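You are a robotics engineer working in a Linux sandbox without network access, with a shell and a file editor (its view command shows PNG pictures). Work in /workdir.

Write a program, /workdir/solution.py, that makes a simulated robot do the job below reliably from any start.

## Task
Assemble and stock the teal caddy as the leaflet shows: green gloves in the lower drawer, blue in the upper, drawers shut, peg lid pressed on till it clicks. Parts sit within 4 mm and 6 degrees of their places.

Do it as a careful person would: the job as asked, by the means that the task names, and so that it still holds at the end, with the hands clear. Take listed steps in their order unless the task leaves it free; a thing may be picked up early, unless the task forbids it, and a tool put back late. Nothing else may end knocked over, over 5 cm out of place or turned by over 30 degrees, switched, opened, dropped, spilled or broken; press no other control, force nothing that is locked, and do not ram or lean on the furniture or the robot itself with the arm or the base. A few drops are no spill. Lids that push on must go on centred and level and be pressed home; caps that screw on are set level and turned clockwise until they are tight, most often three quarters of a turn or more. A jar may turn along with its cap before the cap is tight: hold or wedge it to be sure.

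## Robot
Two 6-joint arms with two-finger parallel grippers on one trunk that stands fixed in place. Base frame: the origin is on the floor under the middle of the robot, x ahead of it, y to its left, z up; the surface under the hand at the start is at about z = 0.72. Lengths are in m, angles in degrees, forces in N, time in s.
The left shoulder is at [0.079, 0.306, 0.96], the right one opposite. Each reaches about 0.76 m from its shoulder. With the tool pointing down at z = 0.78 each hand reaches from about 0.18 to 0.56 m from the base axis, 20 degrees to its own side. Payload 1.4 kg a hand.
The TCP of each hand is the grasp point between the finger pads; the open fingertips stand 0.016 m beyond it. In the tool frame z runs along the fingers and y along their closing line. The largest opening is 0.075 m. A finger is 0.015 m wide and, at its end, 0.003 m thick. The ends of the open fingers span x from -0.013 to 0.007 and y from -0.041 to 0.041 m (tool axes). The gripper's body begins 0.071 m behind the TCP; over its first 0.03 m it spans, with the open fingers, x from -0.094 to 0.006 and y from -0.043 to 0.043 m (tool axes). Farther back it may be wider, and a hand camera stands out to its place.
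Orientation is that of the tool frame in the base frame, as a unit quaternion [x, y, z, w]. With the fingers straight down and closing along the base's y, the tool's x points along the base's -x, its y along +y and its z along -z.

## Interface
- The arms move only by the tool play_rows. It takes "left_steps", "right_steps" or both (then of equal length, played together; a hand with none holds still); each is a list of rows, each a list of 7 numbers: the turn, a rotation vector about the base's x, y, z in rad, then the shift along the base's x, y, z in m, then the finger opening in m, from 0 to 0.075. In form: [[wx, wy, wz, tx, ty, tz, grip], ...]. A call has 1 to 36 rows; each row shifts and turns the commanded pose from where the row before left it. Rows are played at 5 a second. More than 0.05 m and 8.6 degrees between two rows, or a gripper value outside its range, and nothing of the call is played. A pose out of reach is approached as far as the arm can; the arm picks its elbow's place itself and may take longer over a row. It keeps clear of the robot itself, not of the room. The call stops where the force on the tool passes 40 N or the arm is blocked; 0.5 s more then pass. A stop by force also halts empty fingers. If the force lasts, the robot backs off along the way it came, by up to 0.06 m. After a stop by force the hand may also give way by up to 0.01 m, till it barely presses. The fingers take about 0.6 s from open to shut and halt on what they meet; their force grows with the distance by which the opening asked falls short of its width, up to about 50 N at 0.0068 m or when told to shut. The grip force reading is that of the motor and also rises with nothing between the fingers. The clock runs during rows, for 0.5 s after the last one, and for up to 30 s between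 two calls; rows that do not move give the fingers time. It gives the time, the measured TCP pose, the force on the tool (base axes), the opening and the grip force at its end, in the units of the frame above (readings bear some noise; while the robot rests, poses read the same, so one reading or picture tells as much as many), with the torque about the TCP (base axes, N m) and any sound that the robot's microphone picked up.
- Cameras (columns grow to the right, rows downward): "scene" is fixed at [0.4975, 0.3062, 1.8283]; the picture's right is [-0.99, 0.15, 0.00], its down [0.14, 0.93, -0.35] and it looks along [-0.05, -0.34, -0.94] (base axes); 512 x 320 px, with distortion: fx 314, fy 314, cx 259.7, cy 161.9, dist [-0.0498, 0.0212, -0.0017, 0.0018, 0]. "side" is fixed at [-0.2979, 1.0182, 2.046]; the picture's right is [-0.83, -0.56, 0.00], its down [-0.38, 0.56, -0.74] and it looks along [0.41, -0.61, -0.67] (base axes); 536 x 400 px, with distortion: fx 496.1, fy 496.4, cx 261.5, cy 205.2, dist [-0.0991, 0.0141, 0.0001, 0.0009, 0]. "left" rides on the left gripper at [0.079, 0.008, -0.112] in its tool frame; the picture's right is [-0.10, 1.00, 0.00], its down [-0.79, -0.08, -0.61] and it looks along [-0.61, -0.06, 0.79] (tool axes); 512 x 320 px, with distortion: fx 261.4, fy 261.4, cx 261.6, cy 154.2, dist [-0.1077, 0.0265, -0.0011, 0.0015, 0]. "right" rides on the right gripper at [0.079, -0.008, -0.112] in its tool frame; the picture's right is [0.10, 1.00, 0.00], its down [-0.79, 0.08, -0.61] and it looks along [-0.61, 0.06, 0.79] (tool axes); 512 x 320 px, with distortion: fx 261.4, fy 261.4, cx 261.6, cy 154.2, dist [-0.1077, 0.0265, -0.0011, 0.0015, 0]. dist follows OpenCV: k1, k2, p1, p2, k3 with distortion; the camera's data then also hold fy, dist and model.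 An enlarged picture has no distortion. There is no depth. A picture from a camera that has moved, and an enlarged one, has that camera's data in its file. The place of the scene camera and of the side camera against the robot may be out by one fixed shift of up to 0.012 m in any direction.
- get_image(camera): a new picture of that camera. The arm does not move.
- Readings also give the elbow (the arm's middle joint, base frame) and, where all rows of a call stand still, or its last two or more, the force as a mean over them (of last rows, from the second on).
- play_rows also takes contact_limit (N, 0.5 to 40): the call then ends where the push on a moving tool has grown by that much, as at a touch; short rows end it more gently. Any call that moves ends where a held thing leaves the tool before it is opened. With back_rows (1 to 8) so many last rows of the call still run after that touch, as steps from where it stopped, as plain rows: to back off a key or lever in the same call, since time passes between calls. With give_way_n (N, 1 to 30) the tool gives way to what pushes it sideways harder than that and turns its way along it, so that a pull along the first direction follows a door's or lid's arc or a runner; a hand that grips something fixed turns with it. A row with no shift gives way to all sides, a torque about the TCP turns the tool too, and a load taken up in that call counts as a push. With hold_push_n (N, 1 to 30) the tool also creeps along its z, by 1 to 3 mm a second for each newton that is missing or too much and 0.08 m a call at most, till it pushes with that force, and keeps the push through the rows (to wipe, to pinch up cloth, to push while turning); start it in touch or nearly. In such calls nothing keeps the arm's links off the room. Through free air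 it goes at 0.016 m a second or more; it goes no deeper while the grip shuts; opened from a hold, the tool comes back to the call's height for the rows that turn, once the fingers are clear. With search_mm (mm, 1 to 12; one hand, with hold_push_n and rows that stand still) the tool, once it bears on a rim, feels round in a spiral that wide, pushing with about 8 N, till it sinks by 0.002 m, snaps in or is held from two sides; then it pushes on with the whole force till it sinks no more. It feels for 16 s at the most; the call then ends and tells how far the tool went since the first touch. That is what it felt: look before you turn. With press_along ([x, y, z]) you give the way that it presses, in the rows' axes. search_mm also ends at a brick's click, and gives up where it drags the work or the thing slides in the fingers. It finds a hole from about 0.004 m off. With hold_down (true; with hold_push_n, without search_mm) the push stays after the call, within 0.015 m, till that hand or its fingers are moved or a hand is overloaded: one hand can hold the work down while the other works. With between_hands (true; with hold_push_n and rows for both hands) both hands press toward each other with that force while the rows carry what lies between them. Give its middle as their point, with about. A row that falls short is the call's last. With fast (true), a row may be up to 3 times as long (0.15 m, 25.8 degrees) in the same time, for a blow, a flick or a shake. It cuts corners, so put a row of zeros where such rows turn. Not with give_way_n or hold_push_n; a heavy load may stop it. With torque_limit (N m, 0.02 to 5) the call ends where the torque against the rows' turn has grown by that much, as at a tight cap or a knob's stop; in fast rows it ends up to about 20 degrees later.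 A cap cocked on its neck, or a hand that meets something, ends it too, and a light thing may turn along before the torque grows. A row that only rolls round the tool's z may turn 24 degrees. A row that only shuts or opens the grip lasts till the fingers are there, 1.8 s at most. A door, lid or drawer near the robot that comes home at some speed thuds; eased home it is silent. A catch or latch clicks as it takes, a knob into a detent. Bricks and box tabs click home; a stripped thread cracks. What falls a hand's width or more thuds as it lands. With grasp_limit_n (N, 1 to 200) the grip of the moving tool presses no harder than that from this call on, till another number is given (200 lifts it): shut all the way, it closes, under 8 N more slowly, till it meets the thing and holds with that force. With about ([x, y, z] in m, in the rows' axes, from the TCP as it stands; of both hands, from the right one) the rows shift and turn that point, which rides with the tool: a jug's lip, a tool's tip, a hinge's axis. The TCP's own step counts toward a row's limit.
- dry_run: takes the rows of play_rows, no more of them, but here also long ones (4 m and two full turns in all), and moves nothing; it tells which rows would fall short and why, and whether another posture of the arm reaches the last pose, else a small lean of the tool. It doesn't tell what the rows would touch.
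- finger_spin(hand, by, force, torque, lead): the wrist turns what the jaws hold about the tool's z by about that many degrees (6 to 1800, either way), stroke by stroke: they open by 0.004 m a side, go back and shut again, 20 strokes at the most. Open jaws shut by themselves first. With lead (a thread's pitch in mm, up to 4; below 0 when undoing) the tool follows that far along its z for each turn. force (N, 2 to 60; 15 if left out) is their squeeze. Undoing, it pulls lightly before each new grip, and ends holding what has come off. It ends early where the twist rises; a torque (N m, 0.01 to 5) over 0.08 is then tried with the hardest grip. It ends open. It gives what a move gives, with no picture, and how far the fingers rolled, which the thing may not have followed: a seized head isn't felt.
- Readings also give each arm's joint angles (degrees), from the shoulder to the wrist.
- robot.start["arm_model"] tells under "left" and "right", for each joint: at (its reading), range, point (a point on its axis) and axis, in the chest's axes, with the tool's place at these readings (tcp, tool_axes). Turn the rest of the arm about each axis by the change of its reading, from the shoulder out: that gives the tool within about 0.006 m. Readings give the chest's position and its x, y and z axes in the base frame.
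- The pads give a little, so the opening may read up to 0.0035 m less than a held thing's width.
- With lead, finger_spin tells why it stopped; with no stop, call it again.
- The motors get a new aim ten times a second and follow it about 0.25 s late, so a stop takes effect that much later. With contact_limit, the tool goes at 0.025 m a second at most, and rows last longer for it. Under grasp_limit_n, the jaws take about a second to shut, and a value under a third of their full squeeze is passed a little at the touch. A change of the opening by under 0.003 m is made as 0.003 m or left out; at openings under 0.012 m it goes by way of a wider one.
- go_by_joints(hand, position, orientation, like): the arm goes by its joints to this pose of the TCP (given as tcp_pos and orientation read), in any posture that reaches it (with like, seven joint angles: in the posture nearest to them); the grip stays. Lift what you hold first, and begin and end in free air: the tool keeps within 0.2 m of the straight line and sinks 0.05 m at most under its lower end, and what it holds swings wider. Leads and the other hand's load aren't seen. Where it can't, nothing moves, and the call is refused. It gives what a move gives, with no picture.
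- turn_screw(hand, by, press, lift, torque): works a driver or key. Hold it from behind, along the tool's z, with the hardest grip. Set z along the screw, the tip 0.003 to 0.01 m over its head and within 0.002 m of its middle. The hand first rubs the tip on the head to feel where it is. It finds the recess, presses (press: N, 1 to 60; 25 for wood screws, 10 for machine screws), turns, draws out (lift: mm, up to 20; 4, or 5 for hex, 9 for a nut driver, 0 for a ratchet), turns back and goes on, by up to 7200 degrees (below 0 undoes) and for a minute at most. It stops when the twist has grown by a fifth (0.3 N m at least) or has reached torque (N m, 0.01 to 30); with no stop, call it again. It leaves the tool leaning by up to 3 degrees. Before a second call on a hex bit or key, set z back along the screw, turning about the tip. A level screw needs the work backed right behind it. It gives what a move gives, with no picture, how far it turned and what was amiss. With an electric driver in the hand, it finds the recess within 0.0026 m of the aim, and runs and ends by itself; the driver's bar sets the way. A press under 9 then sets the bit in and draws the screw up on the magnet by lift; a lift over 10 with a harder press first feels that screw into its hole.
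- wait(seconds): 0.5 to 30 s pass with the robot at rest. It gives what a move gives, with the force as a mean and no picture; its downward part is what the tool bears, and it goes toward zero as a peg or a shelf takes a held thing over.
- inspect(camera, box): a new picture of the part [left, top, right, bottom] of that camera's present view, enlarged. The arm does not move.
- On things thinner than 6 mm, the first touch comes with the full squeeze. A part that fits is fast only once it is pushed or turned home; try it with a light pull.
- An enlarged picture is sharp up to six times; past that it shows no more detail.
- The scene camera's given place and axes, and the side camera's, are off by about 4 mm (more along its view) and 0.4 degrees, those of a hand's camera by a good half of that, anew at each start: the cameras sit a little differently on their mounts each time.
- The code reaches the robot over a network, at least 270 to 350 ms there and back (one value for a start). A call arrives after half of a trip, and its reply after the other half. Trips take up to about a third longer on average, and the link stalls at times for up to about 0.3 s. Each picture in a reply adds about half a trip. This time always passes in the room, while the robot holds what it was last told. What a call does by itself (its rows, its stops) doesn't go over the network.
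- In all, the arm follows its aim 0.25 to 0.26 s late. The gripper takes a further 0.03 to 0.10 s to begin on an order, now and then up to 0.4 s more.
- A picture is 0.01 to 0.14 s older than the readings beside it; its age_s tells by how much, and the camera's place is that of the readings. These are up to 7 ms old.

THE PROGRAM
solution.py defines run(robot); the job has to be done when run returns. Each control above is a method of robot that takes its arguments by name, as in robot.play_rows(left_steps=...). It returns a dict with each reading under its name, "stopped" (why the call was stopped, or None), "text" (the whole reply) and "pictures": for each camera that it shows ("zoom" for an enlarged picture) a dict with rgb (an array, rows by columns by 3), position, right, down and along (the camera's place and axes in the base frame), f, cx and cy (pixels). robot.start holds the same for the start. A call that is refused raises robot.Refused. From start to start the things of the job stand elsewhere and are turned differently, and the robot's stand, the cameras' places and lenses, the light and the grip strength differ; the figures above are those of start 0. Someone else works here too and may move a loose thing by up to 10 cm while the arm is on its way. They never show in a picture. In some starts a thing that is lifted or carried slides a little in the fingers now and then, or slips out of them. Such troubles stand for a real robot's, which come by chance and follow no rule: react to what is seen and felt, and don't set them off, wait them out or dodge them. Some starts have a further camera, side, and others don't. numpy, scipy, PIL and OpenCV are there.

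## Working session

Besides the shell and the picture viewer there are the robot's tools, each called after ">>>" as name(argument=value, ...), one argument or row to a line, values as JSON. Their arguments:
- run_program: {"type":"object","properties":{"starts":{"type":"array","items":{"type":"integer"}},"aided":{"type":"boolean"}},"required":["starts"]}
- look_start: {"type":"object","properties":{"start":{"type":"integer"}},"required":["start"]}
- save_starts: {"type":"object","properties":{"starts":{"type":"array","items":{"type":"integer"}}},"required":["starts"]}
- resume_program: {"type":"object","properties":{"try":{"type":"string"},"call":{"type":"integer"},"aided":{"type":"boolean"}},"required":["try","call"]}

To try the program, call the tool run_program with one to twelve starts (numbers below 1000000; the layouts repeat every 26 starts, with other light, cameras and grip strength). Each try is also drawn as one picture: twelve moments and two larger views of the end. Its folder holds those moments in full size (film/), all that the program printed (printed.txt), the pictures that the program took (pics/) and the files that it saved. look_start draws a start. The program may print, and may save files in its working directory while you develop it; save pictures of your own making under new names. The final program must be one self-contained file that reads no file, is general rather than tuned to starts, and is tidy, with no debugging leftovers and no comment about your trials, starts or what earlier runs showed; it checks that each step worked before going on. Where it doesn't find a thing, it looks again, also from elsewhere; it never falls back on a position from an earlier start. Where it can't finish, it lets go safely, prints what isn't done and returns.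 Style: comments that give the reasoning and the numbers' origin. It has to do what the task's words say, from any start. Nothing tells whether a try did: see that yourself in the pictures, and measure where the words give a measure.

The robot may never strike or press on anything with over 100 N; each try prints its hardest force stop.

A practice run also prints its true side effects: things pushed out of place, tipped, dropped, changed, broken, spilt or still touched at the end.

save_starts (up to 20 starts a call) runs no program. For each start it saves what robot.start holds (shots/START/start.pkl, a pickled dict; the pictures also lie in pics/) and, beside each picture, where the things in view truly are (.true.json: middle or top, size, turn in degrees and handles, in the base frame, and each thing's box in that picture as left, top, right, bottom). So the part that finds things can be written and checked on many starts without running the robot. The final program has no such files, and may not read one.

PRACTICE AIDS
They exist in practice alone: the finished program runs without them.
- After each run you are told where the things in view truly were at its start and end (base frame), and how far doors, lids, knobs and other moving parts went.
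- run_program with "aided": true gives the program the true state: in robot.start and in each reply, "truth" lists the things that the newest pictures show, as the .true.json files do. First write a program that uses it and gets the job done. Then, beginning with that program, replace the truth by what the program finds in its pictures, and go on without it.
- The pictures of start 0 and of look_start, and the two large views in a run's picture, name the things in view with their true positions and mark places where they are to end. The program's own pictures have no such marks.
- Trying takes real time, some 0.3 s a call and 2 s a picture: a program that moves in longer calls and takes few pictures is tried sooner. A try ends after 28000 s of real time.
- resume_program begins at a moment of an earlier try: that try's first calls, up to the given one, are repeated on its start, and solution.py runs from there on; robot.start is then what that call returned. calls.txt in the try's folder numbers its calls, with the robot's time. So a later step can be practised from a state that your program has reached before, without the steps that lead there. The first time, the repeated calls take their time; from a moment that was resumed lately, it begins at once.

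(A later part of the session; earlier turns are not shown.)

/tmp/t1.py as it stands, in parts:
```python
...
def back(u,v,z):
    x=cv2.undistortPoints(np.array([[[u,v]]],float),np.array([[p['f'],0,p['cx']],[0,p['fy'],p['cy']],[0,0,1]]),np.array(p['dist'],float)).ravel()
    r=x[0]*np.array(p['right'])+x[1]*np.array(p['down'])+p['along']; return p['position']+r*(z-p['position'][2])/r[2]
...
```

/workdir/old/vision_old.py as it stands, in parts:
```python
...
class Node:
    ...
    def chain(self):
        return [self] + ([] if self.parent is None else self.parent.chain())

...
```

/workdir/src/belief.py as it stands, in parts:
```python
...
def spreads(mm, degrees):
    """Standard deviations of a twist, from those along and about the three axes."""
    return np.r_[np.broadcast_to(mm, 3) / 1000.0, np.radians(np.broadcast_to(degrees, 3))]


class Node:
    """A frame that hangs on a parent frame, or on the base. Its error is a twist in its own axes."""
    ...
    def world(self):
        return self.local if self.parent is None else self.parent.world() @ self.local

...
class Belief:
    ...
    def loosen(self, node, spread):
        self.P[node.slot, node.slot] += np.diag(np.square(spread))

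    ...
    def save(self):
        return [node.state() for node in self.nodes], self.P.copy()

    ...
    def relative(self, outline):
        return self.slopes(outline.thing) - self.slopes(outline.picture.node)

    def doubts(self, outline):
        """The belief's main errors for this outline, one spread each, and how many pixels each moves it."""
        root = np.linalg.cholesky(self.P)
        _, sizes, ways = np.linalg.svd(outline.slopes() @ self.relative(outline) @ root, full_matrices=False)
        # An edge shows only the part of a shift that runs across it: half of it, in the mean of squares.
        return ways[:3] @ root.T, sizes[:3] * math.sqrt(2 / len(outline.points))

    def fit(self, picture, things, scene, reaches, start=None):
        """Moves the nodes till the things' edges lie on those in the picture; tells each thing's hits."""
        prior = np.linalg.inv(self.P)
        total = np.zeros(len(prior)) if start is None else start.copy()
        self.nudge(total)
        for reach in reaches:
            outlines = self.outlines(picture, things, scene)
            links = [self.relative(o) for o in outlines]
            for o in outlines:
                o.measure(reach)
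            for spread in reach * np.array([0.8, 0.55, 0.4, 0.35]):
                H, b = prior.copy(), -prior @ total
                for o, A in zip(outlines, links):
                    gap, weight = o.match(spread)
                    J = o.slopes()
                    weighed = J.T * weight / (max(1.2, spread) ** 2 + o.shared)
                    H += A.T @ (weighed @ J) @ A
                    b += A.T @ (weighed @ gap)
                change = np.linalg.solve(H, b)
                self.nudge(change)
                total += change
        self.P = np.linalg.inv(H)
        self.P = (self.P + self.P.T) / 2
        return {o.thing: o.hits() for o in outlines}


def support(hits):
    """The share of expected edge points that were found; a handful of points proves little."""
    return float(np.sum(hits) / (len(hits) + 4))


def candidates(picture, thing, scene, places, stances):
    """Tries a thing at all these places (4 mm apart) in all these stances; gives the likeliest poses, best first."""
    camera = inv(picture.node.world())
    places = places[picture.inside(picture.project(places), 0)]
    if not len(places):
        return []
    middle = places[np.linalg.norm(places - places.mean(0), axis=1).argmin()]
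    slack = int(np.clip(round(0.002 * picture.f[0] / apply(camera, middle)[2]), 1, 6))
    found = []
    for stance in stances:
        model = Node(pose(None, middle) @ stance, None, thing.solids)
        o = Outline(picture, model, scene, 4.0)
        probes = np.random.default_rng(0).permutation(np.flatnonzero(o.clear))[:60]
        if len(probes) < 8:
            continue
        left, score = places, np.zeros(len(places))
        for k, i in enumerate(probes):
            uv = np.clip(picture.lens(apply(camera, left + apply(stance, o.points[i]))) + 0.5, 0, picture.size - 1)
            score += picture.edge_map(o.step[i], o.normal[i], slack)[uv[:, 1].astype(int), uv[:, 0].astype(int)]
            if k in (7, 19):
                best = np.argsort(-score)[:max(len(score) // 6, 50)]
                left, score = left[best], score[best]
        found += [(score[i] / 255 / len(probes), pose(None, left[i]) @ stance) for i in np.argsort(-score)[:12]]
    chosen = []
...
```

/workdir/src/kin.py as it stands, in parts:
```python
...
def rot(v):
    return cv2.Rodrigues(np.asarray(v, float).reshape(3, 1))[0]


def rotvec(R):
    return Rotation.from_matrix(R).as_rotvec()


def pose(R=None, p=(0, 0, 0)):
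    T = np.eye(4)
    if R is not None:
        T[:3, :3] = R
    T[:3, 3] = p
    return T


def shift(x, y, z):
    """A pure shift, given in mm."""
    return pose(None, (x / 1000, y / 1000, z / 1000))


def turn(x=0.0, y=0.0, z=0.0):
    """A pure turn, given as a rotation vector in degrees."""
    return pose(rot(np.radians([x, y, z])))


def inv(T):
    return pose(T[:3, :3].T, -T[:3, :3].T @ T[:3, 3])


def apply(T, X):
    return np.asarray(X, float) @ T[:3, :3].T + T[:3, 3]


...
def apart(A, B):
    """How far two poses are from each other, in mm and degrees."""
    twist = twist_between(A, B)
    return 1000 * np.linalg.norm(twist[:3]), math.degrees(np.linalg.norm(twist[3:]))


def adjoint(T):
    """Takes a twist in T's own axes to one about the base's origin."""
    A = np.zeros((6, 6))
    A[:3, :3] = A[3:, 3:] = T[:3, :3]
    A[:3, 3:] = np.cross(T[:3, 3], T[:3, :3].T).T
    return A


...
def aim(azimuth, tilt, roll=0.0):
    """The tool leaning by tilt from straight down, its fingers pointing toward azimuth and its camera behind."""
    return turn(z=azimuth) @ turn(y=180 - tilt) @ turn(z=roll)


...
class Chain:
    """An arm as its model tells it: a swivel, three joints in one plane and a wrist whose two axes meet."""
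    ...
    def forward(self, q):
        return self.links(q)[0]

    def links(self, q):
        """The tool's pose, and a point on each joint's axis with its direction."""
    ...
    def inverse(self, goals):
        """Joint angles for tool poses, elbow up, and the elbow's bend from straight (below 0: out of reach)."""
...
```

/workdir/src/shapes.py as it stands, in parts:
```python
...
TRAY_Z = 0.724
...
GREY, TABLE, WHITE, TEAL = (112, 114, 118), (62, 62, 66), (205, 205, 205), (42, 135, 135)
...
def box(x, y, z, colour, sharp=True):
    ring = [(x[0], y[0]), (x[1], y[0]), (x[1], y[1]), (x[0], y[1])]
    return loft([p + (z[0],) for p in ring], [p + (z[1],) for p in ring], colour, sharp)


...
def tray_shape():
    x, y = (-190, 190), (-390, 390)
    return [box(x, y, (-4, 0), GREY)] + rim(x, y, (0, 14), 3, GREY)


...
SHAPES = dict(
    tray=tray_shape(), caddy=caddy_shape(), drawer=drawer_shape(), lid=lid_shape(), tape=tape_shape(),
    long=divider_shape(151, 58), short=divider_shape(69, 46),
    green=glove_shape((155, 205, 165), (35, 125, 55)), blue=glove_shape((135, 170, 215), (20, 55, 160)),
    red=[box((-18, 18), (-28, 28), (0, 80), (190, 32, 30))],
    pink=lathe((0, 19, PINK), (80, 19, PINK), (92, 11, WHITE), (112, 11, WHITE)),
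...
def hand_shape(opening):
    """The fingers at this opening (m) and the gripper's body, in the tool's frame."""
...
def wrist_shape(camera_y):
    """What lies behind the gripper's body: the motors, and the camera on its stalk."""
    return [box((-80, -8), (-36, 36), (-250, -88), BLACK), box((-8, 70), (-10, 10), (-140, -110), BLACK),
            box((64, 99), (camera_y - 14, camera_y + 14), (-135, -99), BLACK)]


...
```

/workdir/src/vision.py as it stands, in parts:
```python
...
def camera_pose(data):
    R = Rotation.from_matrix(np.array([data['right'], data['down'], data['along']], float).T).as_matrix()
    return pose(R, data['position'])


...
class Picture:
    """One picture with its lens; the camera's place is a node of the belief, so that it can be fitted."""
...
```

View /workdir/v/a.png

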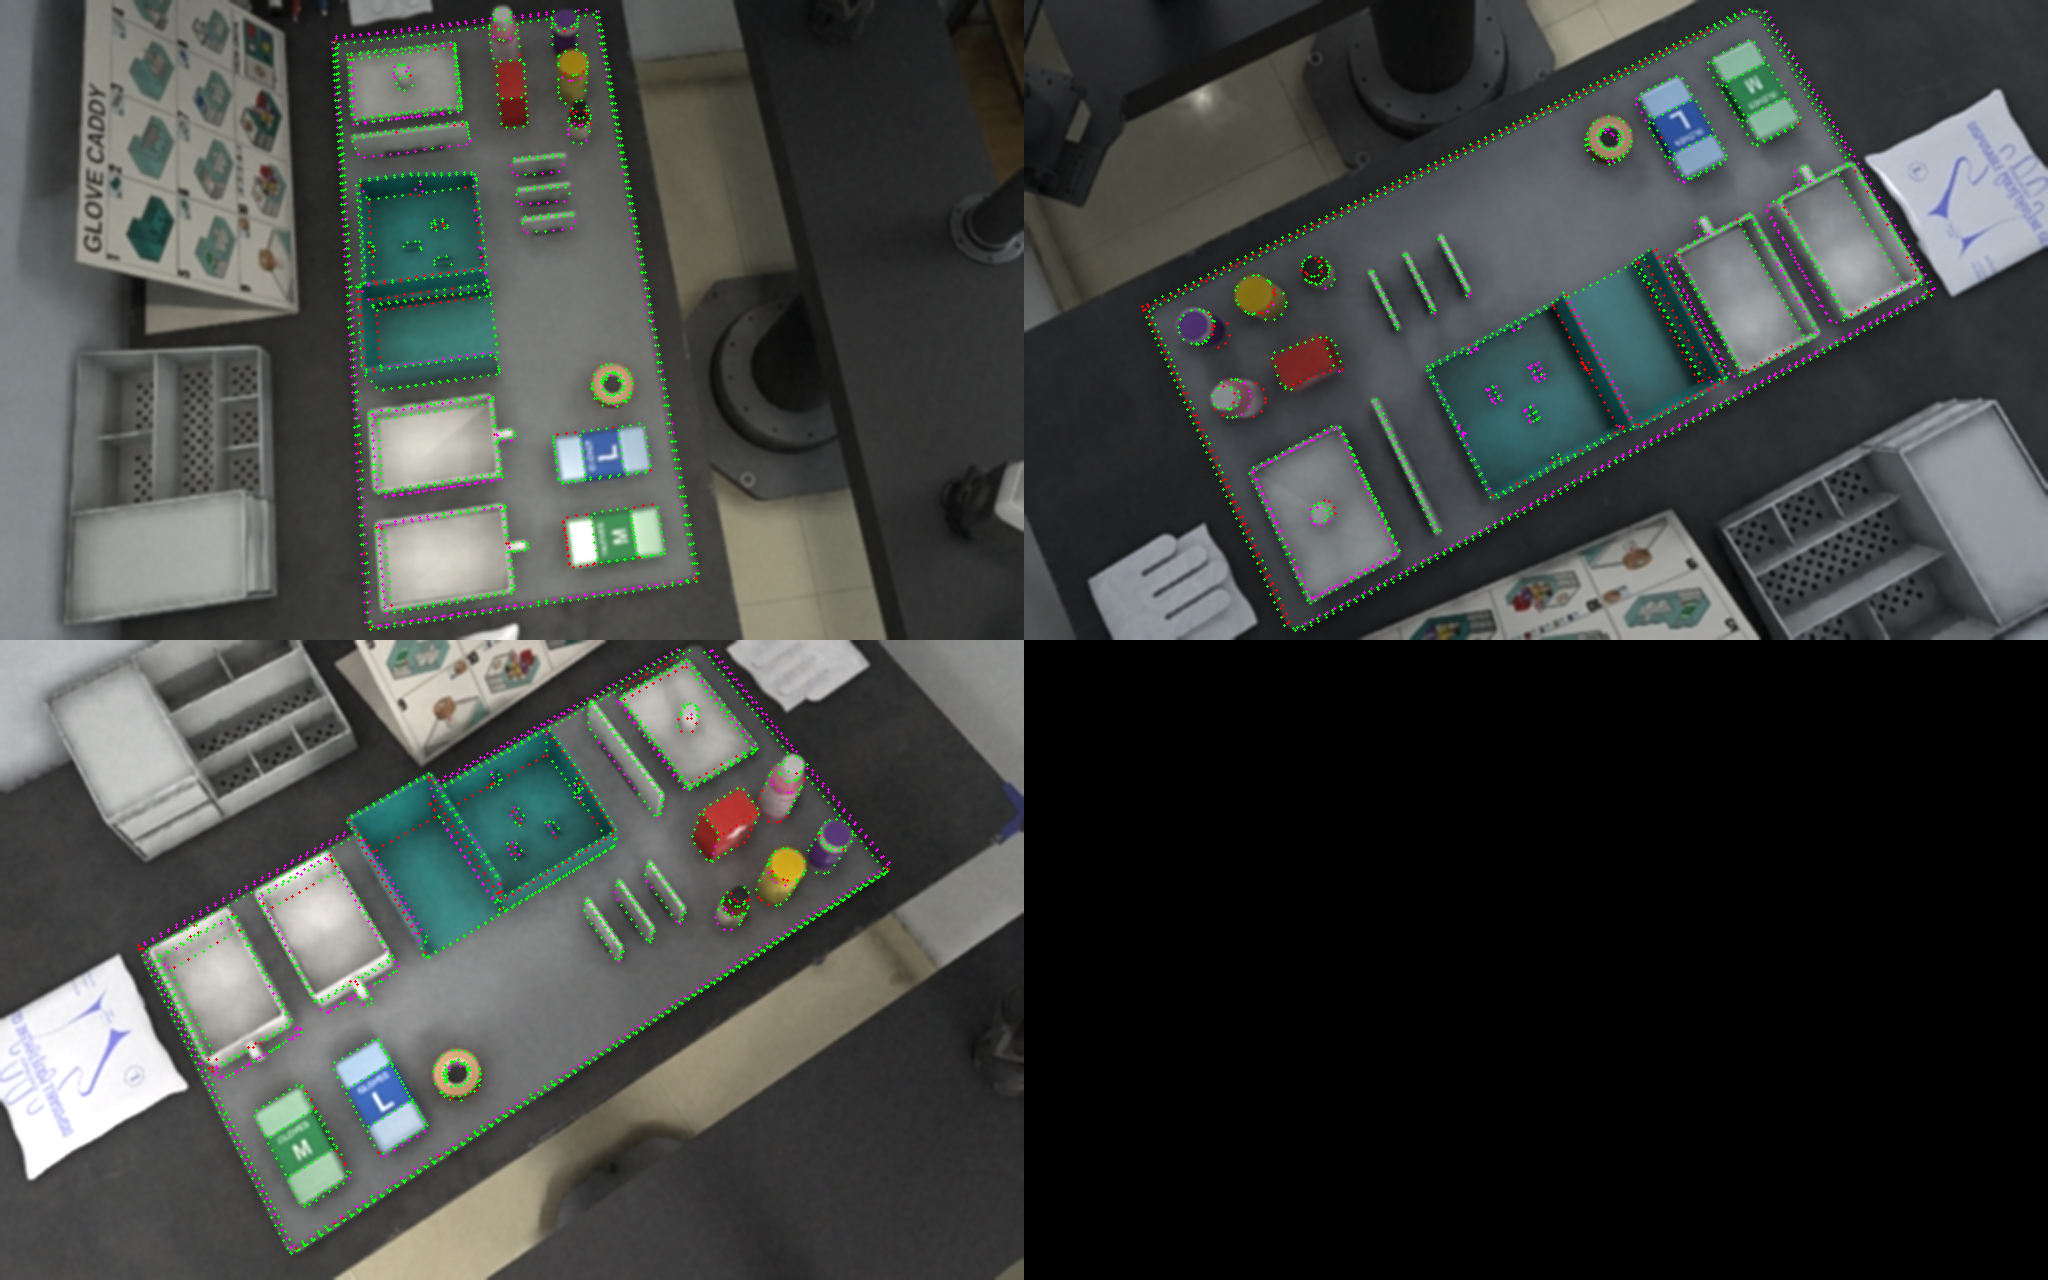

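```bash
cd /workdir; cat > src/exp6.py <<'EOF'

import pickle
def read(r,h): return pose(Rotation.from_quat(r[h+'_orientation']).as_matrix(), r[h+'_tcp_pos'])
def run(robot):
    np.set_printoptions(precision=2,suppress=True)
    S=robot.start; H=('left','right'); cmd={h:read(S,h) for h in H}
    C={h:Chain(S['arm_model'][h],pose(None,S['chest position'])) for h in H}
    def play(seq):
        rows={}
        for h in H:
            rows[h+'_steps']=[]
            for T in seq[h]:
                rows[h+'_steps'].append(list(map(float,np.r_[rotvec(T[:3,:3]@cmd[h][:3,:3].T),T[:3,3]-cmd[h][:3,3],.075]))); cmd[h]=T
        r=robot.play_rows(**rows); return {h:read(r,h) for h in H}
    def line(A,B,n):
        w=rotvec(B[:3,:3]@A[:3,:3].T); return [pose(rot(w*k/n)@A[:3,:3],A[:3,3]+(B[:3,3]-A[:3,3])*k/n) for k in range(1,n+1)]
    base={'left':pose(None,[.46,.2,.88])@aim(0,35),'right':pose(None,[.56,-.15,.88])@aim(0,35)}
    play({h:line(cmd[h],base[h],14) for h in H})
    rng=np.random.default_rng(0)
    def dith(h,T,amps):
        q=C[h].inverse(T)[0][0]; F=C[h].forward(q)
        return [T@inv(F)@C[h].forward(q+np.radians(a)*np.array([.6,1,-1,1,1,1])) for a in amps]
    for name,dz,n,amps in (('15/3',15,3,[]),('15/10',15,10,[]),('30/3',30,3,[]),('15/3 dith',15,3,[.8,-.7,.6,-.5,.4,-.3,.2,-.1,0]),('15/3 dith long',15,3,[1.2*(-1)**k*(1-k/20) for k in range(21)])):
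        E={h:[] for h in H}
        for k in range(8):
            goal={h:shift(*rng.normal(0,1.5,3))@base[h] for h in H}
            R=play({h:line(cmd[h],shift(0,0,dz)@goal[h],3)+[shift(0,0,dz)@goal[h]]+line(shift(0,0,dz)@goal[h],goal[h],n)+dith(h,goal[h],amps) for h in H})
            for h in H: E[h].append(np.r_[(R[h][:3,3]-goal[h][:3,3])*1000,np.degrees(rotvec(R[h][:3,:3]@goal[h][:3,:3].T))])
        for h in H: print(name,h,'mean',np.mean(E[h],0),'sd',np.std(E[h],0))
    for k in range(8):
        R=play({h:[cmd[h]]*3 for h in H}); print('still',[(R[h][:3,3]-cmd[h][:3,3])*1000 for h in H])
    for k in range(14):
        R=play({h:[shift(0,.5,0)@cmd[h]] for h in H}); print('creep y',[(R[h][:3,3]-base[h][:3,3])*1000 for h in H])
    for k in range(14):
        R=play({h:[shift(.7,0,0)@cmd[h]] for h in H}); print('creep x',[(R[h][:3,3]-base[h][:3,3])*1000 for h in H])
EOF
cat src/kin.py src/exp6.py > solution.py
```

```text
(no output)
```

>>> run_program(
  starts=[12],
)

```text
start 12: the program ran to its end; ended at 190 s after 77 calls; force stops 0; side effects: none; picture: runs/011_start12/film.png
truly, at the start (base frame, m): long divider middle [0.57, -0.21, 0.753], turned 0.0 degrees; short divider middle [0.405, -0.07, 0.747], turned -90.0 degrees; short divider middle [0.405, -0.112, 0.747], turned -90.0 degrees; short divider middle [0.405, -0.154, 0.747], turned -90.0 degrees; white drawer middle [0.565, 0.32, 0.746], turned -90.0 degrees; white drawer middle [0.565, 0.193, 0.746], turned -90.0 degrees; green glove bundle middle [0.38, 0.325, 0.734], turned -90.0 degrees; blue glove bundle middle [0.38, 0.23, 0.734], turned -90.0 degrees; plaster tape roll middle [0.355, 0.15, 0.736], turned -90.0 degrees; pink lotion bottle middle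 [0.43, -0.335, 0.78], turned -90.0 degrees; red dressing carton middle [0.43, -0.255, 0.764], turned -90.0 degrees; brown antiseptic bottle middle [0.345, -0.205, 0.763], turned -90.0 degrees; yellow cotton bud tub middle [0.345, -0.27, 0.764], turned -90.0 degrees; purple gauze roll middle [0.345, -0.34, 0.761], turned -90.0 degrees; peg lid middle [0.575, -0.31, 0.746], turned -90.0 degrees; grey parts tray middle [0.48, -0.005, 0.729], turned -90.0 degrees
truly, at the end (base frame, m): long divider middle [0.57, -0.21, 0.753], turned 0.0 degrees; short divider middle [0.405, -0.07, 0.747], turned -90.0 degrees; short divider middle [0.405, -0.112, 0.747], turned -90.0 degrees; short divider middle [0.405, -0.154, 0.747], turned -90.0 degrees; white drawer middle [0.565, 0.32, 0.746], turned -90.0 degrees; white drawer middle [0.565, 0.193, 0.746], turned -90.0 degrees; green glove bundle middle [0.38, 0.325, 0.734], turned -90.0 degrees; blue glove bundle middle [0.38, 0.23, 0.734], turned -90.0 degrees; plaster tape roll middle [0.355, 0.15, 0.736], turned -90.0 degrees; pink lotion bottle middle [0.43, -0.335, 0.78], turned -90.0 degrees; red dressing carton middle [0.43, -0.255, 0.764], turned -90.0 degrees; brown antiseptic bottle middle [0.345, -0.205, 0.763], turned -90.0 degrees; yellow cotton bud tub middle [0.345, -0.27, 0.764], turned -90.0 degrees; purple gauze roll middle [0.345, -0.34, 0.761], turned -90.0 degrees; peg lid middle [0.575, -0.31, 0.746], turned -90.0 degrees; teal caddy middle [0.565, -0.017, 0.776], turned -90.0 degrees
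0.11]
15/3 dith long left mean [-1.06 -0.61 -0.01 -0.09  0.    0.33] sd [0.52 0.71 0.46 0.06 0.08 0.15]
15/3 dith long right mean [ 1.12 -0.66 -0.96 -0.02  0.1  -0.11] sd [0.49 0.63 1.04 0.09 0.1  0.05]
still [array([-2.32,  0.07, -0.55]), array([ 0.75, -1.04, -1.59])]
still [array([-2.22,  0.07, -0.55]), array([ 0.75, -1.04, -1.59])]
still [array([-2.22,  0.07, -0.45]), array([ 0.85, -1.04, -1.49])]
still [array([-2.22,  0.07, -0.45]), array([ 0.85, -1.04, -1.49])]
still [array([-2.12,  0.07, -0.45]), array([ 0.85, -1.04, -1.49])]
still [array([-2.12,  0.07, -0.45]), array([ 0.95, -1.04, -1.39])]
still [array([-2.12, -0.03, -0.35]), array([ 0.95, -1.04, -1.39])]
still [array([-2.02, -0.03, -0.35]), array([ 0.95, -1.04, -1.39])]
creep y [array([-3.9, -1.8, -3. ]), array([-0.5, -5.7, -3. ])]
creep y [array([-3.8, -1.3, -2.9]), array([-0.3, -5.1, -2.7])]
creep y [array([-3.7, -1. , -3.1]), array([-0.4, -5. , -2.6])]
creep y [array([-3.8, -0.3, -3.1]), array([-0.7, -4.7, -2.9])]
creep y [array([-3.8, -0.2, -3.2]), array([-0.6, -3.8, -2.9])]
creep y [array([-3.8, -0.2, -3.2]), array([-0.6, -3.8, -2.9])]
creep y [array([-3.4,  0.8, -3.3]), array([-0.8, -2.6, -2.2])]
creep y [array([-3.4,  0.9, -3.3]), array([-0.8, -2.5, -2.2])]
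creep y [array([-3.8,  2.2, -3.4]), array([-0.9, -2. , -2. ])]
creep y [array([-3.1,  3.3, -3.6]), array([-0.4, -2.2, -1.4])]
creep y [array([-3.1,  3.2, -3.6]), array([-0.5, -1.3, -1.5])]
creep y [array([-3. ,  3.7, -3.4]), array([-0.5, -0.8, -0.9])]
creep y [array([-3. ,  4.1, -3.4]), array([-0.6, -0.3, -1. ])]
creep y [array([-3.3,  5.4, -3.8]), array([-0.8,  0.3, -0.9])]
creep x [array([-3.3,  5.4, -3.8]), array([ 0.9,  0.8, -0.1])]
creep x [array([-3.2,  5.7, -3.7]), array([ 2.1,  1. , -1. ])]
creep x [array([-1.2,  5.8, -2.3]), array([ 3.2,  1.5, -0.5])]
creep x [array([-1.2,  5.7, -2.2]), array([ 3.3,  1.2, -0.8])]
creep x [array([-0.9,  5.7, -2.1]), array([ 3.4,  1.4, -1.1])]
creep x [array([-0.6,  5.6, -2.8]), array([ 4.4,  1.6, -1.1])]
creep x [array([ 1.3,  5.3, -1.2]), array([ 4.5,  1.5, -0.7])]
creep x [array([ 2.3,  5.1, -1.4]), array([ 6. ,  1.8, -1. ])]
creep x [array([ 3. ,  5.1, -1.4]), array([ 6.1,  1.8, -0.9])]
creep x [array([ 4. ,  4.8, -1.8]), array([ 6.4,  1.2, -1.4])]
creep x [array([ 4. ,  4.8, -1.6]), array([ 7.4,  1.6, -0.6])]
creep x [array([ 5. ,  4.7, -0.6]), array([ 9. ,  2.2, -0.8])]
creep x [array([ 5. ,  4.7, -0.5]), array([ 9. ,  2.2, -0.7])]
creep x [array([ 5.8,  4.4, -2. ]), array([9.6, 2. , 0. ])]
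```

```bash
cd /workdir; head -10 runs/011_start12/printed.txt
```

```text
15/3 left mean [ 0.47 -0.65  2.77  0.07 -0.08  0.1 ] sd [0.54 0.51 0.8  0.03 0.09 0.06]
15/3 right mean [ 1.34 -0.2   2.6   0.11 -0.1  -0.26] sd [0.8  0.57 0.68 0.05 0.09 0.08]
15/10 left mean [ 0.51 -0.75  2.63  0.08 -0.13  0.07] sd [0.29 0.43 0.33 0.04 0.06 0.06]
15/10 right mean [ 1.54 -0.01  2.72 -0.03 -0.12 -0.24] sd [0.38 0.38 0.8  0.05 0.09 0.08]
30/3 left mean [-0.26 -0.97  2.51  0.08 -0.03  0.04] sd [0.59 0.48 0.47 0.07 0.06 0.05]
30/3 right mean [ 1.36 -0.2   2.86  0.01 -0.12 -0.28] sd [0.56 0.63 0.68 0.04 0.06 0.06]
15/3 dith left mean [-1.15 -0.92 -0.13 -0.06  0.1   0.18] sd [0.32 0.54 0.38 0.1  0.07 0.09]
15/3 dith right mean [ 0.7   0.05 -1.54 -0.1   0.12 -0.08] sd [0.35 0.27 0.6  0.1  0.11 0.11]
15/3 dith long left mean [-1.06 -0.61 -0.01 -0.09  0.    0.33] sd [0.52 0.71 0.46 0.06 0.08 0.15]
15/3 dith long right mean [ 1.12 -0.66 -0.96 -0.02  0.1  -0.11] sd [0.49 0.63 1.04 0.09 0.1  0.05]
```

```bash
cd /workdir
python3 - <<'EOF'
s=open('/workdir/src/belief.py').read()
a=s.index('    def doubts(self'); b=s.index('    def fit(self')
s=s[:a]+'''    def doubts(self, outlines):
        """The belief's three main errors for these outlines, one spread each, and how many pixels each moves them."""
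        root = np.linalg.cholesky(self.P)
        J = np.vstack([o.slopes() @ self.relative(o) for o in outlines]) @ root
        squares, ways = np.linalg.eigh(J.T @ J)
        # An edge shows only the part of a shift that runs across it: half of it, in the mean of squares.
        return ways.T[:-4:-1] @ root.T, np.sqrt(2 * np.abs(squares[:-4:-1]) / len(J))

'''+s[b:]
s=s.replace('''        self.nudge(total)
        for reach in reaches:''','''        self.nudge(total)
        for reach in reaches:''')
s=s.replace('''        return {o.thing: o.hits() for o in outlines}


def support(hits):
    """The share of expected edge points that were found; a handful of points proves little."""
    return float(np.sum(hits) / (len(hits) + 4))
''','''        return {o.thing: o.hits() for o in outlines}

    def register(self, picture, things, scene):
        """Fits things as widely as the doubt about them calls for. A poor fit leaves the belief as it was."""
        outlines = self.outlines(picture, things, scene)
        if not outlines:
            return {}
        things = [o.thing for o in outlines]
        ways, sizes = self.doubts(outlines)
        reaches = [r for r in (18, 10, 5) if r < 4 * np.linalg.norm(sizes)] + [3]
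        # Beyond about 8 px a fit may settle on the wrong edges, so it is also begun from either side.
        starts = sorted(itertools.product(*[(0, 1.3, -1.3) if size > 6 else (0,) for size in sizes]), key=np.linalg.norm)
        saved, best = self.save(), (-1.0,)
        for start in starts[:19]:
            self.restore(saved)
            hits = self.fit(picture, things, scene, reaches, np.array(start) @ ways)
            best = max(best, (support(*hits.values()), hits, self.save()), key=lambda result: result[0])
            if best[0] > 0.72:
                break
        self.restore(best[2] if best[0] > SEEN else saved)
        return best[1]


# Right fits find 0.6 to 0.9 of their edge points, wrong ones mostly under 0.4.
SEEN = 0.45


def support(*hits):
    """The share of expected edge points that were found; a handful of points proves little."""
    return float(sum(np.sum(h) for h in hits) / (sum(len(h) for h in hits) + 4))
''')
open('/workdir/src/belief.py','w').write(s)
EOF
cat > src/arm.py <<'EOF'


# ---------------------------------------------------------------- an arm

class Joints(Node):
    """The arm from its foot to its tool. Its errors: each joint's zero, and how far each yields under its load."""

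    def __init__(self, chain, foot):
        super().__init__(np.eye(4), foot)
        self.chain, self.home, self.error = chain, foot.local.copy(), np.zeros(12)
        self.read(chain.at)

    def load(self, q):
        """Gravity's torque on the joints (N m) for rough link masses; only its pattern over postures matters."""
        T, P, A = self.chain.links(q)
        places = np.array([P[1], (P[1] + P[2]) / 2, (P[2] + P[3]) / 2, P[3], P[5], apply(T, [-0.04, 0, -0.11])])
        weights = np.outer([0, 1.3, 1.0, 0.45, 0.35, 0.7], [0, 0, -9.81])
        return np.array([np.cross(places[i:] - P[i], weights[i:]).sum(0) @ A[i] for i in range(6)])

    def read(self, q):
        self.q, self.torque = q, self.load(q)
        self.restore(self.error)

    def state(self):
        return self.error

    def restore(self, state):
        self.error = state
        T, self.points, self.axes = self.chain.links(self.q + self.offsets(self.torque))
        self.local = inv(self.home) @ T

    def offsets(self, torque):
        return self.error[:6] + self.error[6:] * torque

    def nudge(self, change):
        self.restore(self.error + change)

    def slopes(self):
        J = adjoint(self.parent.world() @ inv(self.home)) @ np.c_[np.cross(self.points, self.axes), self.axes].T
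        return np.c_[J, J * self.torque]


def between(A, B, share):
    return pose(rot(share * rotvec(B[:3, :3] @ A[:3, :3].T)) @ A[:3, :3], A[:3, 3] + share * (B[:3, 3] - A[:3, 3]))


def line(A, B, pace):
    """Poses from A (left out) to B, at most pace mm apart; a degree counts as 4 mm, about the hand's length."""
    mm, degrees = apart(A, B)
    n = max(1, math.ceil(max(mm, 4 * degrees) / pace))
    return [between(A, B, (k + 1) / n) for k in range(n)]


class Arm:
    """Moves one hand to true poses, through what is believed about its errors."""

    # Half the dead zone that friction gives each joint, from the lag between command and reading.
    PLAY = np.radians([0.12, 0.22, 0.22, 0.2, 0.2, 0.12])
    # What the joints' errors leave unexplained; it changes with the posture.
    DRIFT = spreads(1.0, 0.2)
    OPEN = 0.075

    def __init__(self, robot, belief, hand):
        self.robot, self.belief, self.hand = robot, belief, hand
        start = robot.start
        self.chain = Chain(start['arm_model'][hand], pose(np.array(start['chest axes']).T, start['chest position']))
        self.mount = inv(self.chain.tool) @ camera_pose(start['pictures'][hand])
        self.foot = belief.add(Node(pose(None, self.chain.point[0])), spreads(5, 0.4))
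        self.joints = belief.add(Joints(self.chain, self.foot), np.radians([2.5] * 6 + [0.01, 0.1, 0.3, 0.5, 0.5, 0.01]))
        self.tool = belief.add(Node(np.eye(4), self.joints, hand_shape(self.OPEN), 0.0007), self.DRIFT)
        self.camera = belief.add(Node(self.mount, self.tool), spreads(2.5, 0.25))
        self.back = wrist_shape(1000 * self.mount[1, 3])
        self.command, self.aim = self.chain.tool, self.chain.at
        self.way, self.bias = np.zeros(6), np.zeros(6)
        self.opening = self.grip = start[hand + '_opening']
        self.held = self.reply = None
        self.skins = {}

    def skin(self, opening):
        """Points all over the hand at this opening."""
        key = round(opening, 3)
        if key not in self.skins:
            self.skins[key] = np.vstack([skin(hand_shape(key)[1:] + self.back[1:], 0.005),
                                         skin(hand_shape(key)[:1] + self.back[:1], 0.012)])
        return self.skins[key]

    def note(self, T):
        """Takes in a reading of the tool's pose."""
        q = self.chain.inverse(T)[0][0]
        moved = np.linalg.norm(q - self.joints.q)
        self.joints.read(q)
        if moved > 0.003:
            kept, slot = math.exp(-moved / 0.6), self.tool.slot
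            self.tool.local = between(np.eye(4), self.tool.local, kept)
            self.belief.P[slot] *= kept
            self.belief.P[:, slot] *= kept
            self.belief.loosen(self.tool, np.hypot(self.DRIFT * math.sqrt(1 - kept ** 2), spreads(0.25, 0.04)))

    def picture(self):
        data = self.robot.get_image(camera=self.hand)['pictures'][self.hand]
        self.note(camera_pose(data) @ inv(self.mount))
        return Picture(data, self.camera)

    def solve(self, poses, exact=True):
        """The joint readings at which the tool truly has these poses, and the elbow's bend there."""
        q, bend = self.chain.inverse(self.joints.home @ inv(self.foot.local) @ np.array(poses) @ inv(self.tool.local))
        torques = np.array([self.joints.load(each) for each in q]) if exact else self.joints.torque
        return q - self.joints.offsets(torques), bend

    def ease(self, poses):
        """0 where a pose is barely reached, 1 where elbow and joint ranges leave plenty of room."""
        q, bend = self.solve(poses, False)
        margin = np.minimum(q - self.chain.range[:, 0], self.chain.range[:, 1] - q).min(1)
        return np.minimum(np.minimum((np.degrees(bend) - 14) / 28, (np.degrees(margin) - 2) / 12), 1)

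    def follow(self, angles, free=True, **options):
        """Plays rows that lead the joints through these readings. Only in free air is the lag learnt."""
        rows = []
        for q in angles:
            self.way = np.clip(self.way + 2 * (q - self.aim) / self.PLAY, -1, 1)
            self.aim = q
            goal = self.chain.forward(q + self.bias + self.PLAY * self.way)
            for T in line(self.command, goal, 34):
                rows.append([*rotvec(T[:3, :3] @ self.command[:3, :3].T), *(T[:3, 3] - self.command[:3, 3]), self.grip])
                self.command = T
        for first in range(0, len(rows), 36):
            if self.play(rows[first:first + 36], **options):
                return self.reply['stopped']
        if free:
            self.bias += 0.8 * (self.aim - self.joints.q)
            self.aim = self.joints.q
        return None

    def play(self, rows, **options):
        self.reply = self.robot.play_rows(**{self.hand + '_steps': np.array(rows, float).tolist()}, **options)
        reading = pose(Rotation.from_quat(self.reply[self.hand + '_orientation']).as_matrix(), self.reply[self.hand + '_tcp_pos'])
        self.note(reading)
        self.opening = self.reply[self.hand + '_opening']
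        self.tool.solids = hand_shape(self.opening)
        tell(self)  #dev
        if self.reply['stopped'] or 'hold_push_n' in options:
            self.command, self.aim = self.chain.forward(self.joints.q + self.bias), self.joints.q
            self.way = np.zeros(6)
        return self.reply['stopped']

    def move(self, *goals, pace=10, **options):
        """Straight from goal to goal, pace mm a row."""
        poses = [self.tool.world()]
        for goal in goals:
            poses += line(poses[-1], goal, pace)
        return self.follow(self.solve(poses[1:])[0], **options)

    def settle(self, goal, within, pace=3):
        """Moves till the tool is within so many mm of the goal, as far as friction lets it."""
        for _ in range(4):
            mm, degrees = apart(self.tool.world(), goal)
            if max(mm, 2 * degrees) < within:
                break
            self.move(goal, pace=pace)

    def set_grip(self, opening, **options):
        self.grip = float(np.clip(opening, 0, self.OPEN))
        self.play([[0] * 6 + [self.grip]] * 2, **options)
EOF
cat > src/plan.py <<'EOF'


# ---------------------------------------------------------------- room for the hand, and choice of grasp

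class Relief:
    """The height of everything on the tray in 1 mm cells, also grown by several gaps.

    A pose that clears it can be reached and left straight from above.
    """

    GAPS = (0, 2, 4, 7, 14)

    def __init__(self, things, tray):
        self.origin, self.shape = tray.world()[:2, 3] - (0.45, 0.65), (900, 1300)
        self.height = np.full(self.shape, TRAY_Z, np.float32)
        for T, solids in [(tray.world(), SHAPES['beyond'])] + [(t.world(), t.solids) for t in things]:
            for s in solids:
                self.add(T, s)
        self.grown = {}

    def add(self, T, solid):
        V = apply(T, solid.corners)
        cells = np.clip(np.round((V[:, :2] - self.origin) * 1000), 0, np.array(self.shape) - 1).astype(np.int32)
        low = cells.min(0)
        mask = np.zeros(cells.max(0) - low + 1, np.uint8)
        cv2.fillConvexPoly(mask, cv2.convexHull(np.ascontiguousarray((cells - low)[:, ::-1])), 1)
        ij = np.argwhere(mask) + low
        N = solid.normals @ T[:3, :3].T
        offsets, up = solid.offsets + N @ T[:3, 3], N[:, 2] > 0.3
        z = ((offsets[up] - (ij / 1000 + self.origin) @ N[up, :2].T) / N[up, 2]).min(1, initial=V[:, 2].max())
        self.height[tuple(ij.T)] = np.maximum(self.height[tuple(ij.T)], z)

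    def rise(self, poses, points, gap):
        """How far each pose of these points has to rise to keep this gap (mm); below 0 where it has more."""
        if gap not in self.grown:
            disc = cv2.getStructuringElement(cv2.MORPH_ELLIPSE, (2 * gap + 1,) * 2)
            self.grown[gap] = cv2.dilate(self.height, disc) + np.float32(gap / 1000)
        poses, points, rises = np.array(poses, np.float32), points.astype(np.float32), [np.zeros(0)]
        for first in range(0, len(poses), 100):
            T = poses[first:first + 100]
            X = T[:, :3, :3] @ points.T + T[:, :3, 3:]
            i, j = (np.clip(((X[:, k] - np.float32(self.origin[k])) * 1000 + 0.5).astype(np.int32), 0, self.shape[k] - 1)
                    for k in (0, 1))
            rises.append((self.grown[gap][i, j] - X[:, 2]).max(1))
        return np.concatenate(rises)

    def room(self, poses, points):
        """A mark for the gap that each pose keeps: below 0 where it collides, 1 from 7 mm on."""
        marks, left = np.full(len(poses), -1.0), np.arange(len(poses))
        for gap, mark in zip(self.GAPS, (0.1, 0.55, 0.9, 1.0)):
            left = left[self.rise(poses[left], points, gap) < 0]
            marks[left] = mark
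        return marks


def pinches(width, azimuths, tilts, places, cost=lambda *place: 0.0):
    """Grasps of an upright part: the tool's pose in the part's frame, the width (m) and a cost.

    The places are the TCP's (forward, up) in mm. A steep tool sees more, so lean costs a little.
    """
    return [(turn(z=azimuth) @ shift(x, 0, z) @ aim(0, tilt), width / 1000, tilt / 400 + cost(x, z))
            for azimuth in azimuths for tilt in tilts for x, z in places]


ALL_ROUND, EITHER_END, TILTS = range(0, 360, 10), (0, 180), range(10, 61, 5)
GRASPS = dict(
    long=pinches(4, EITHER_END, TILTS, [(x, 55) for x in range(-60, 1, 10)], lambda x, z: abs(x) / 500),
    short=pinches(4, EITHER_END, TILTS, [(x, 42) for x in range(-25, 6, 10)], lambda x, z: abs(x + 5) / 300),
    drawer=pinches(9.4, [0], range(25, 51, 5), itertools.product((-90, -92, -94), (26, 30)), lambda x, z: (z - x) / 100),
    green=pinches(55, EITHER_END, TILTS, itertools.product((-45, -35, -25), (18, 22)), lambda x, z: (z - x) / 500),
    lid=pinches(22, ALL_ROUND, TILTS, [(0, 33)]),
    tape=pinches(49, ALL_ROUND, TILTS, [(0, 19)]),
    red=pinches(56, EITHER_END, TILTS, [(-3, 68), (-3, 74)], lambda x, z: z / 200),
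    pink=pinches(22, ALL_ROUND, TILTS, [(0, 106)]),
    brown=pinches(18, ALL_ROUND, TILTS, [(0, 74)]),
    yellow=pinches(39, ALL_ROUND, TILTS, [(0, 74)]),
    purple=pinches(35, ALL_ROUND, TILTS, [(0, 68)]),
    caddy=[(shift(0, 26.5, 0) @ G, width, cost) for G, width, cost in
           pinches(3, [0], TILTS, [(x, 96) for x in range(-60, 1, 15)], lambda x, z: abs(x) / 300)])
GRASPS['blue'] = GRASPS['green']


def approach_opening(width):
    """9 mm to spare on either side, as far as the hand opens."""
    return min(width + 0.018, Arm.OPEN)


def worth(*marks):
    """The worst mark decides; the others break ties."""
    return np.min(marks, 0) + 0.1 * np.sum(marks, 0)


class Choice:
    """The grasps by which one arm can pick a part up where it is now."""

    def __init__(self, arm, part, relief):
        self.arm = arm
        G, widths, costs = (np.array(column) for column in zip(*GRASPS[part.kind]))
        picks = part.world() @ G
        marks = np.minimum(arm.ease(picks), arm.ease(shift(0, 0, 60) @ picks))
        rooms = np.full(len(G), -1.0)
        for width in set(widths):
            i = np.flatnonzero((marks > 0) & (widths == width))
            rooms[i] = relief.room(picks[i], arm.skin(approach_opening(width)))
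        good = rooms > 0
        self.grasps, self.widths, self.costs = G[good], widths[good], costs[good] - costs.min()
        self.eases, self.rooms = marks[good], rooms[good]

    def placings(self, ways):
        """For each way (poses that the part goes through) and each grasp: the tool's poses, and the ease of the worst."""
        tools = np.array(ways)[:, None] @ self.grasps[None, :, None]
        return tools, self.arm.ease(tools).reshape(tools.shape[:3]).min(2)

    def best(self, ways, costs, relief):
        """The best pair of way and grasp, as (worth, arm, way's index, grasp, width)."""
        best = (-9.0, None, None, None, None)
        if not len(self.grasps):
            return best
        tools, eases = self.placings(ways)
        costs = np.add.outer(costs, self.costs)
        hoped = worth(*np.broadcast_arrays(eases, self.eases, self.rooms, 1.0)) - costs
        for k in np.argsort(-hoped, None)[:3000]:
            i, j = np.unravel_index(k, hoped.shape)
            if hoped[i, j] <= best[0]:
                break
            room = relief.room(tools[i, j, -1:], self.arm.skin(self.widths[j] + 0.004))[0]
            value = worth(eases[i, j], self.eases[j], self.rooms[j], room) - costs[i, j]
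            if min(room, eases[i, j]) > 0 and value > best[0]:
                best = (value, self.arm, i, self.grasps[j], self.widths[j])
        return best
EOF
python3 - <<'EOF'
s=open('/workdir/src/shapes.py').read()
s=s.replace("    tray=tray_shape(), caddy","    # What stands behind the tray, the leaflet among it, begins 25 mm from its rim and is kept clear of as a wall.\n    beyond=[box((215, 300), (-600, 600), (0, 400), TABLE)],\n    tray=tray_shape(), caddy")
open('/workdir/src/shapes.py','w').write(s)
EOF
```

```text
(no output)
```

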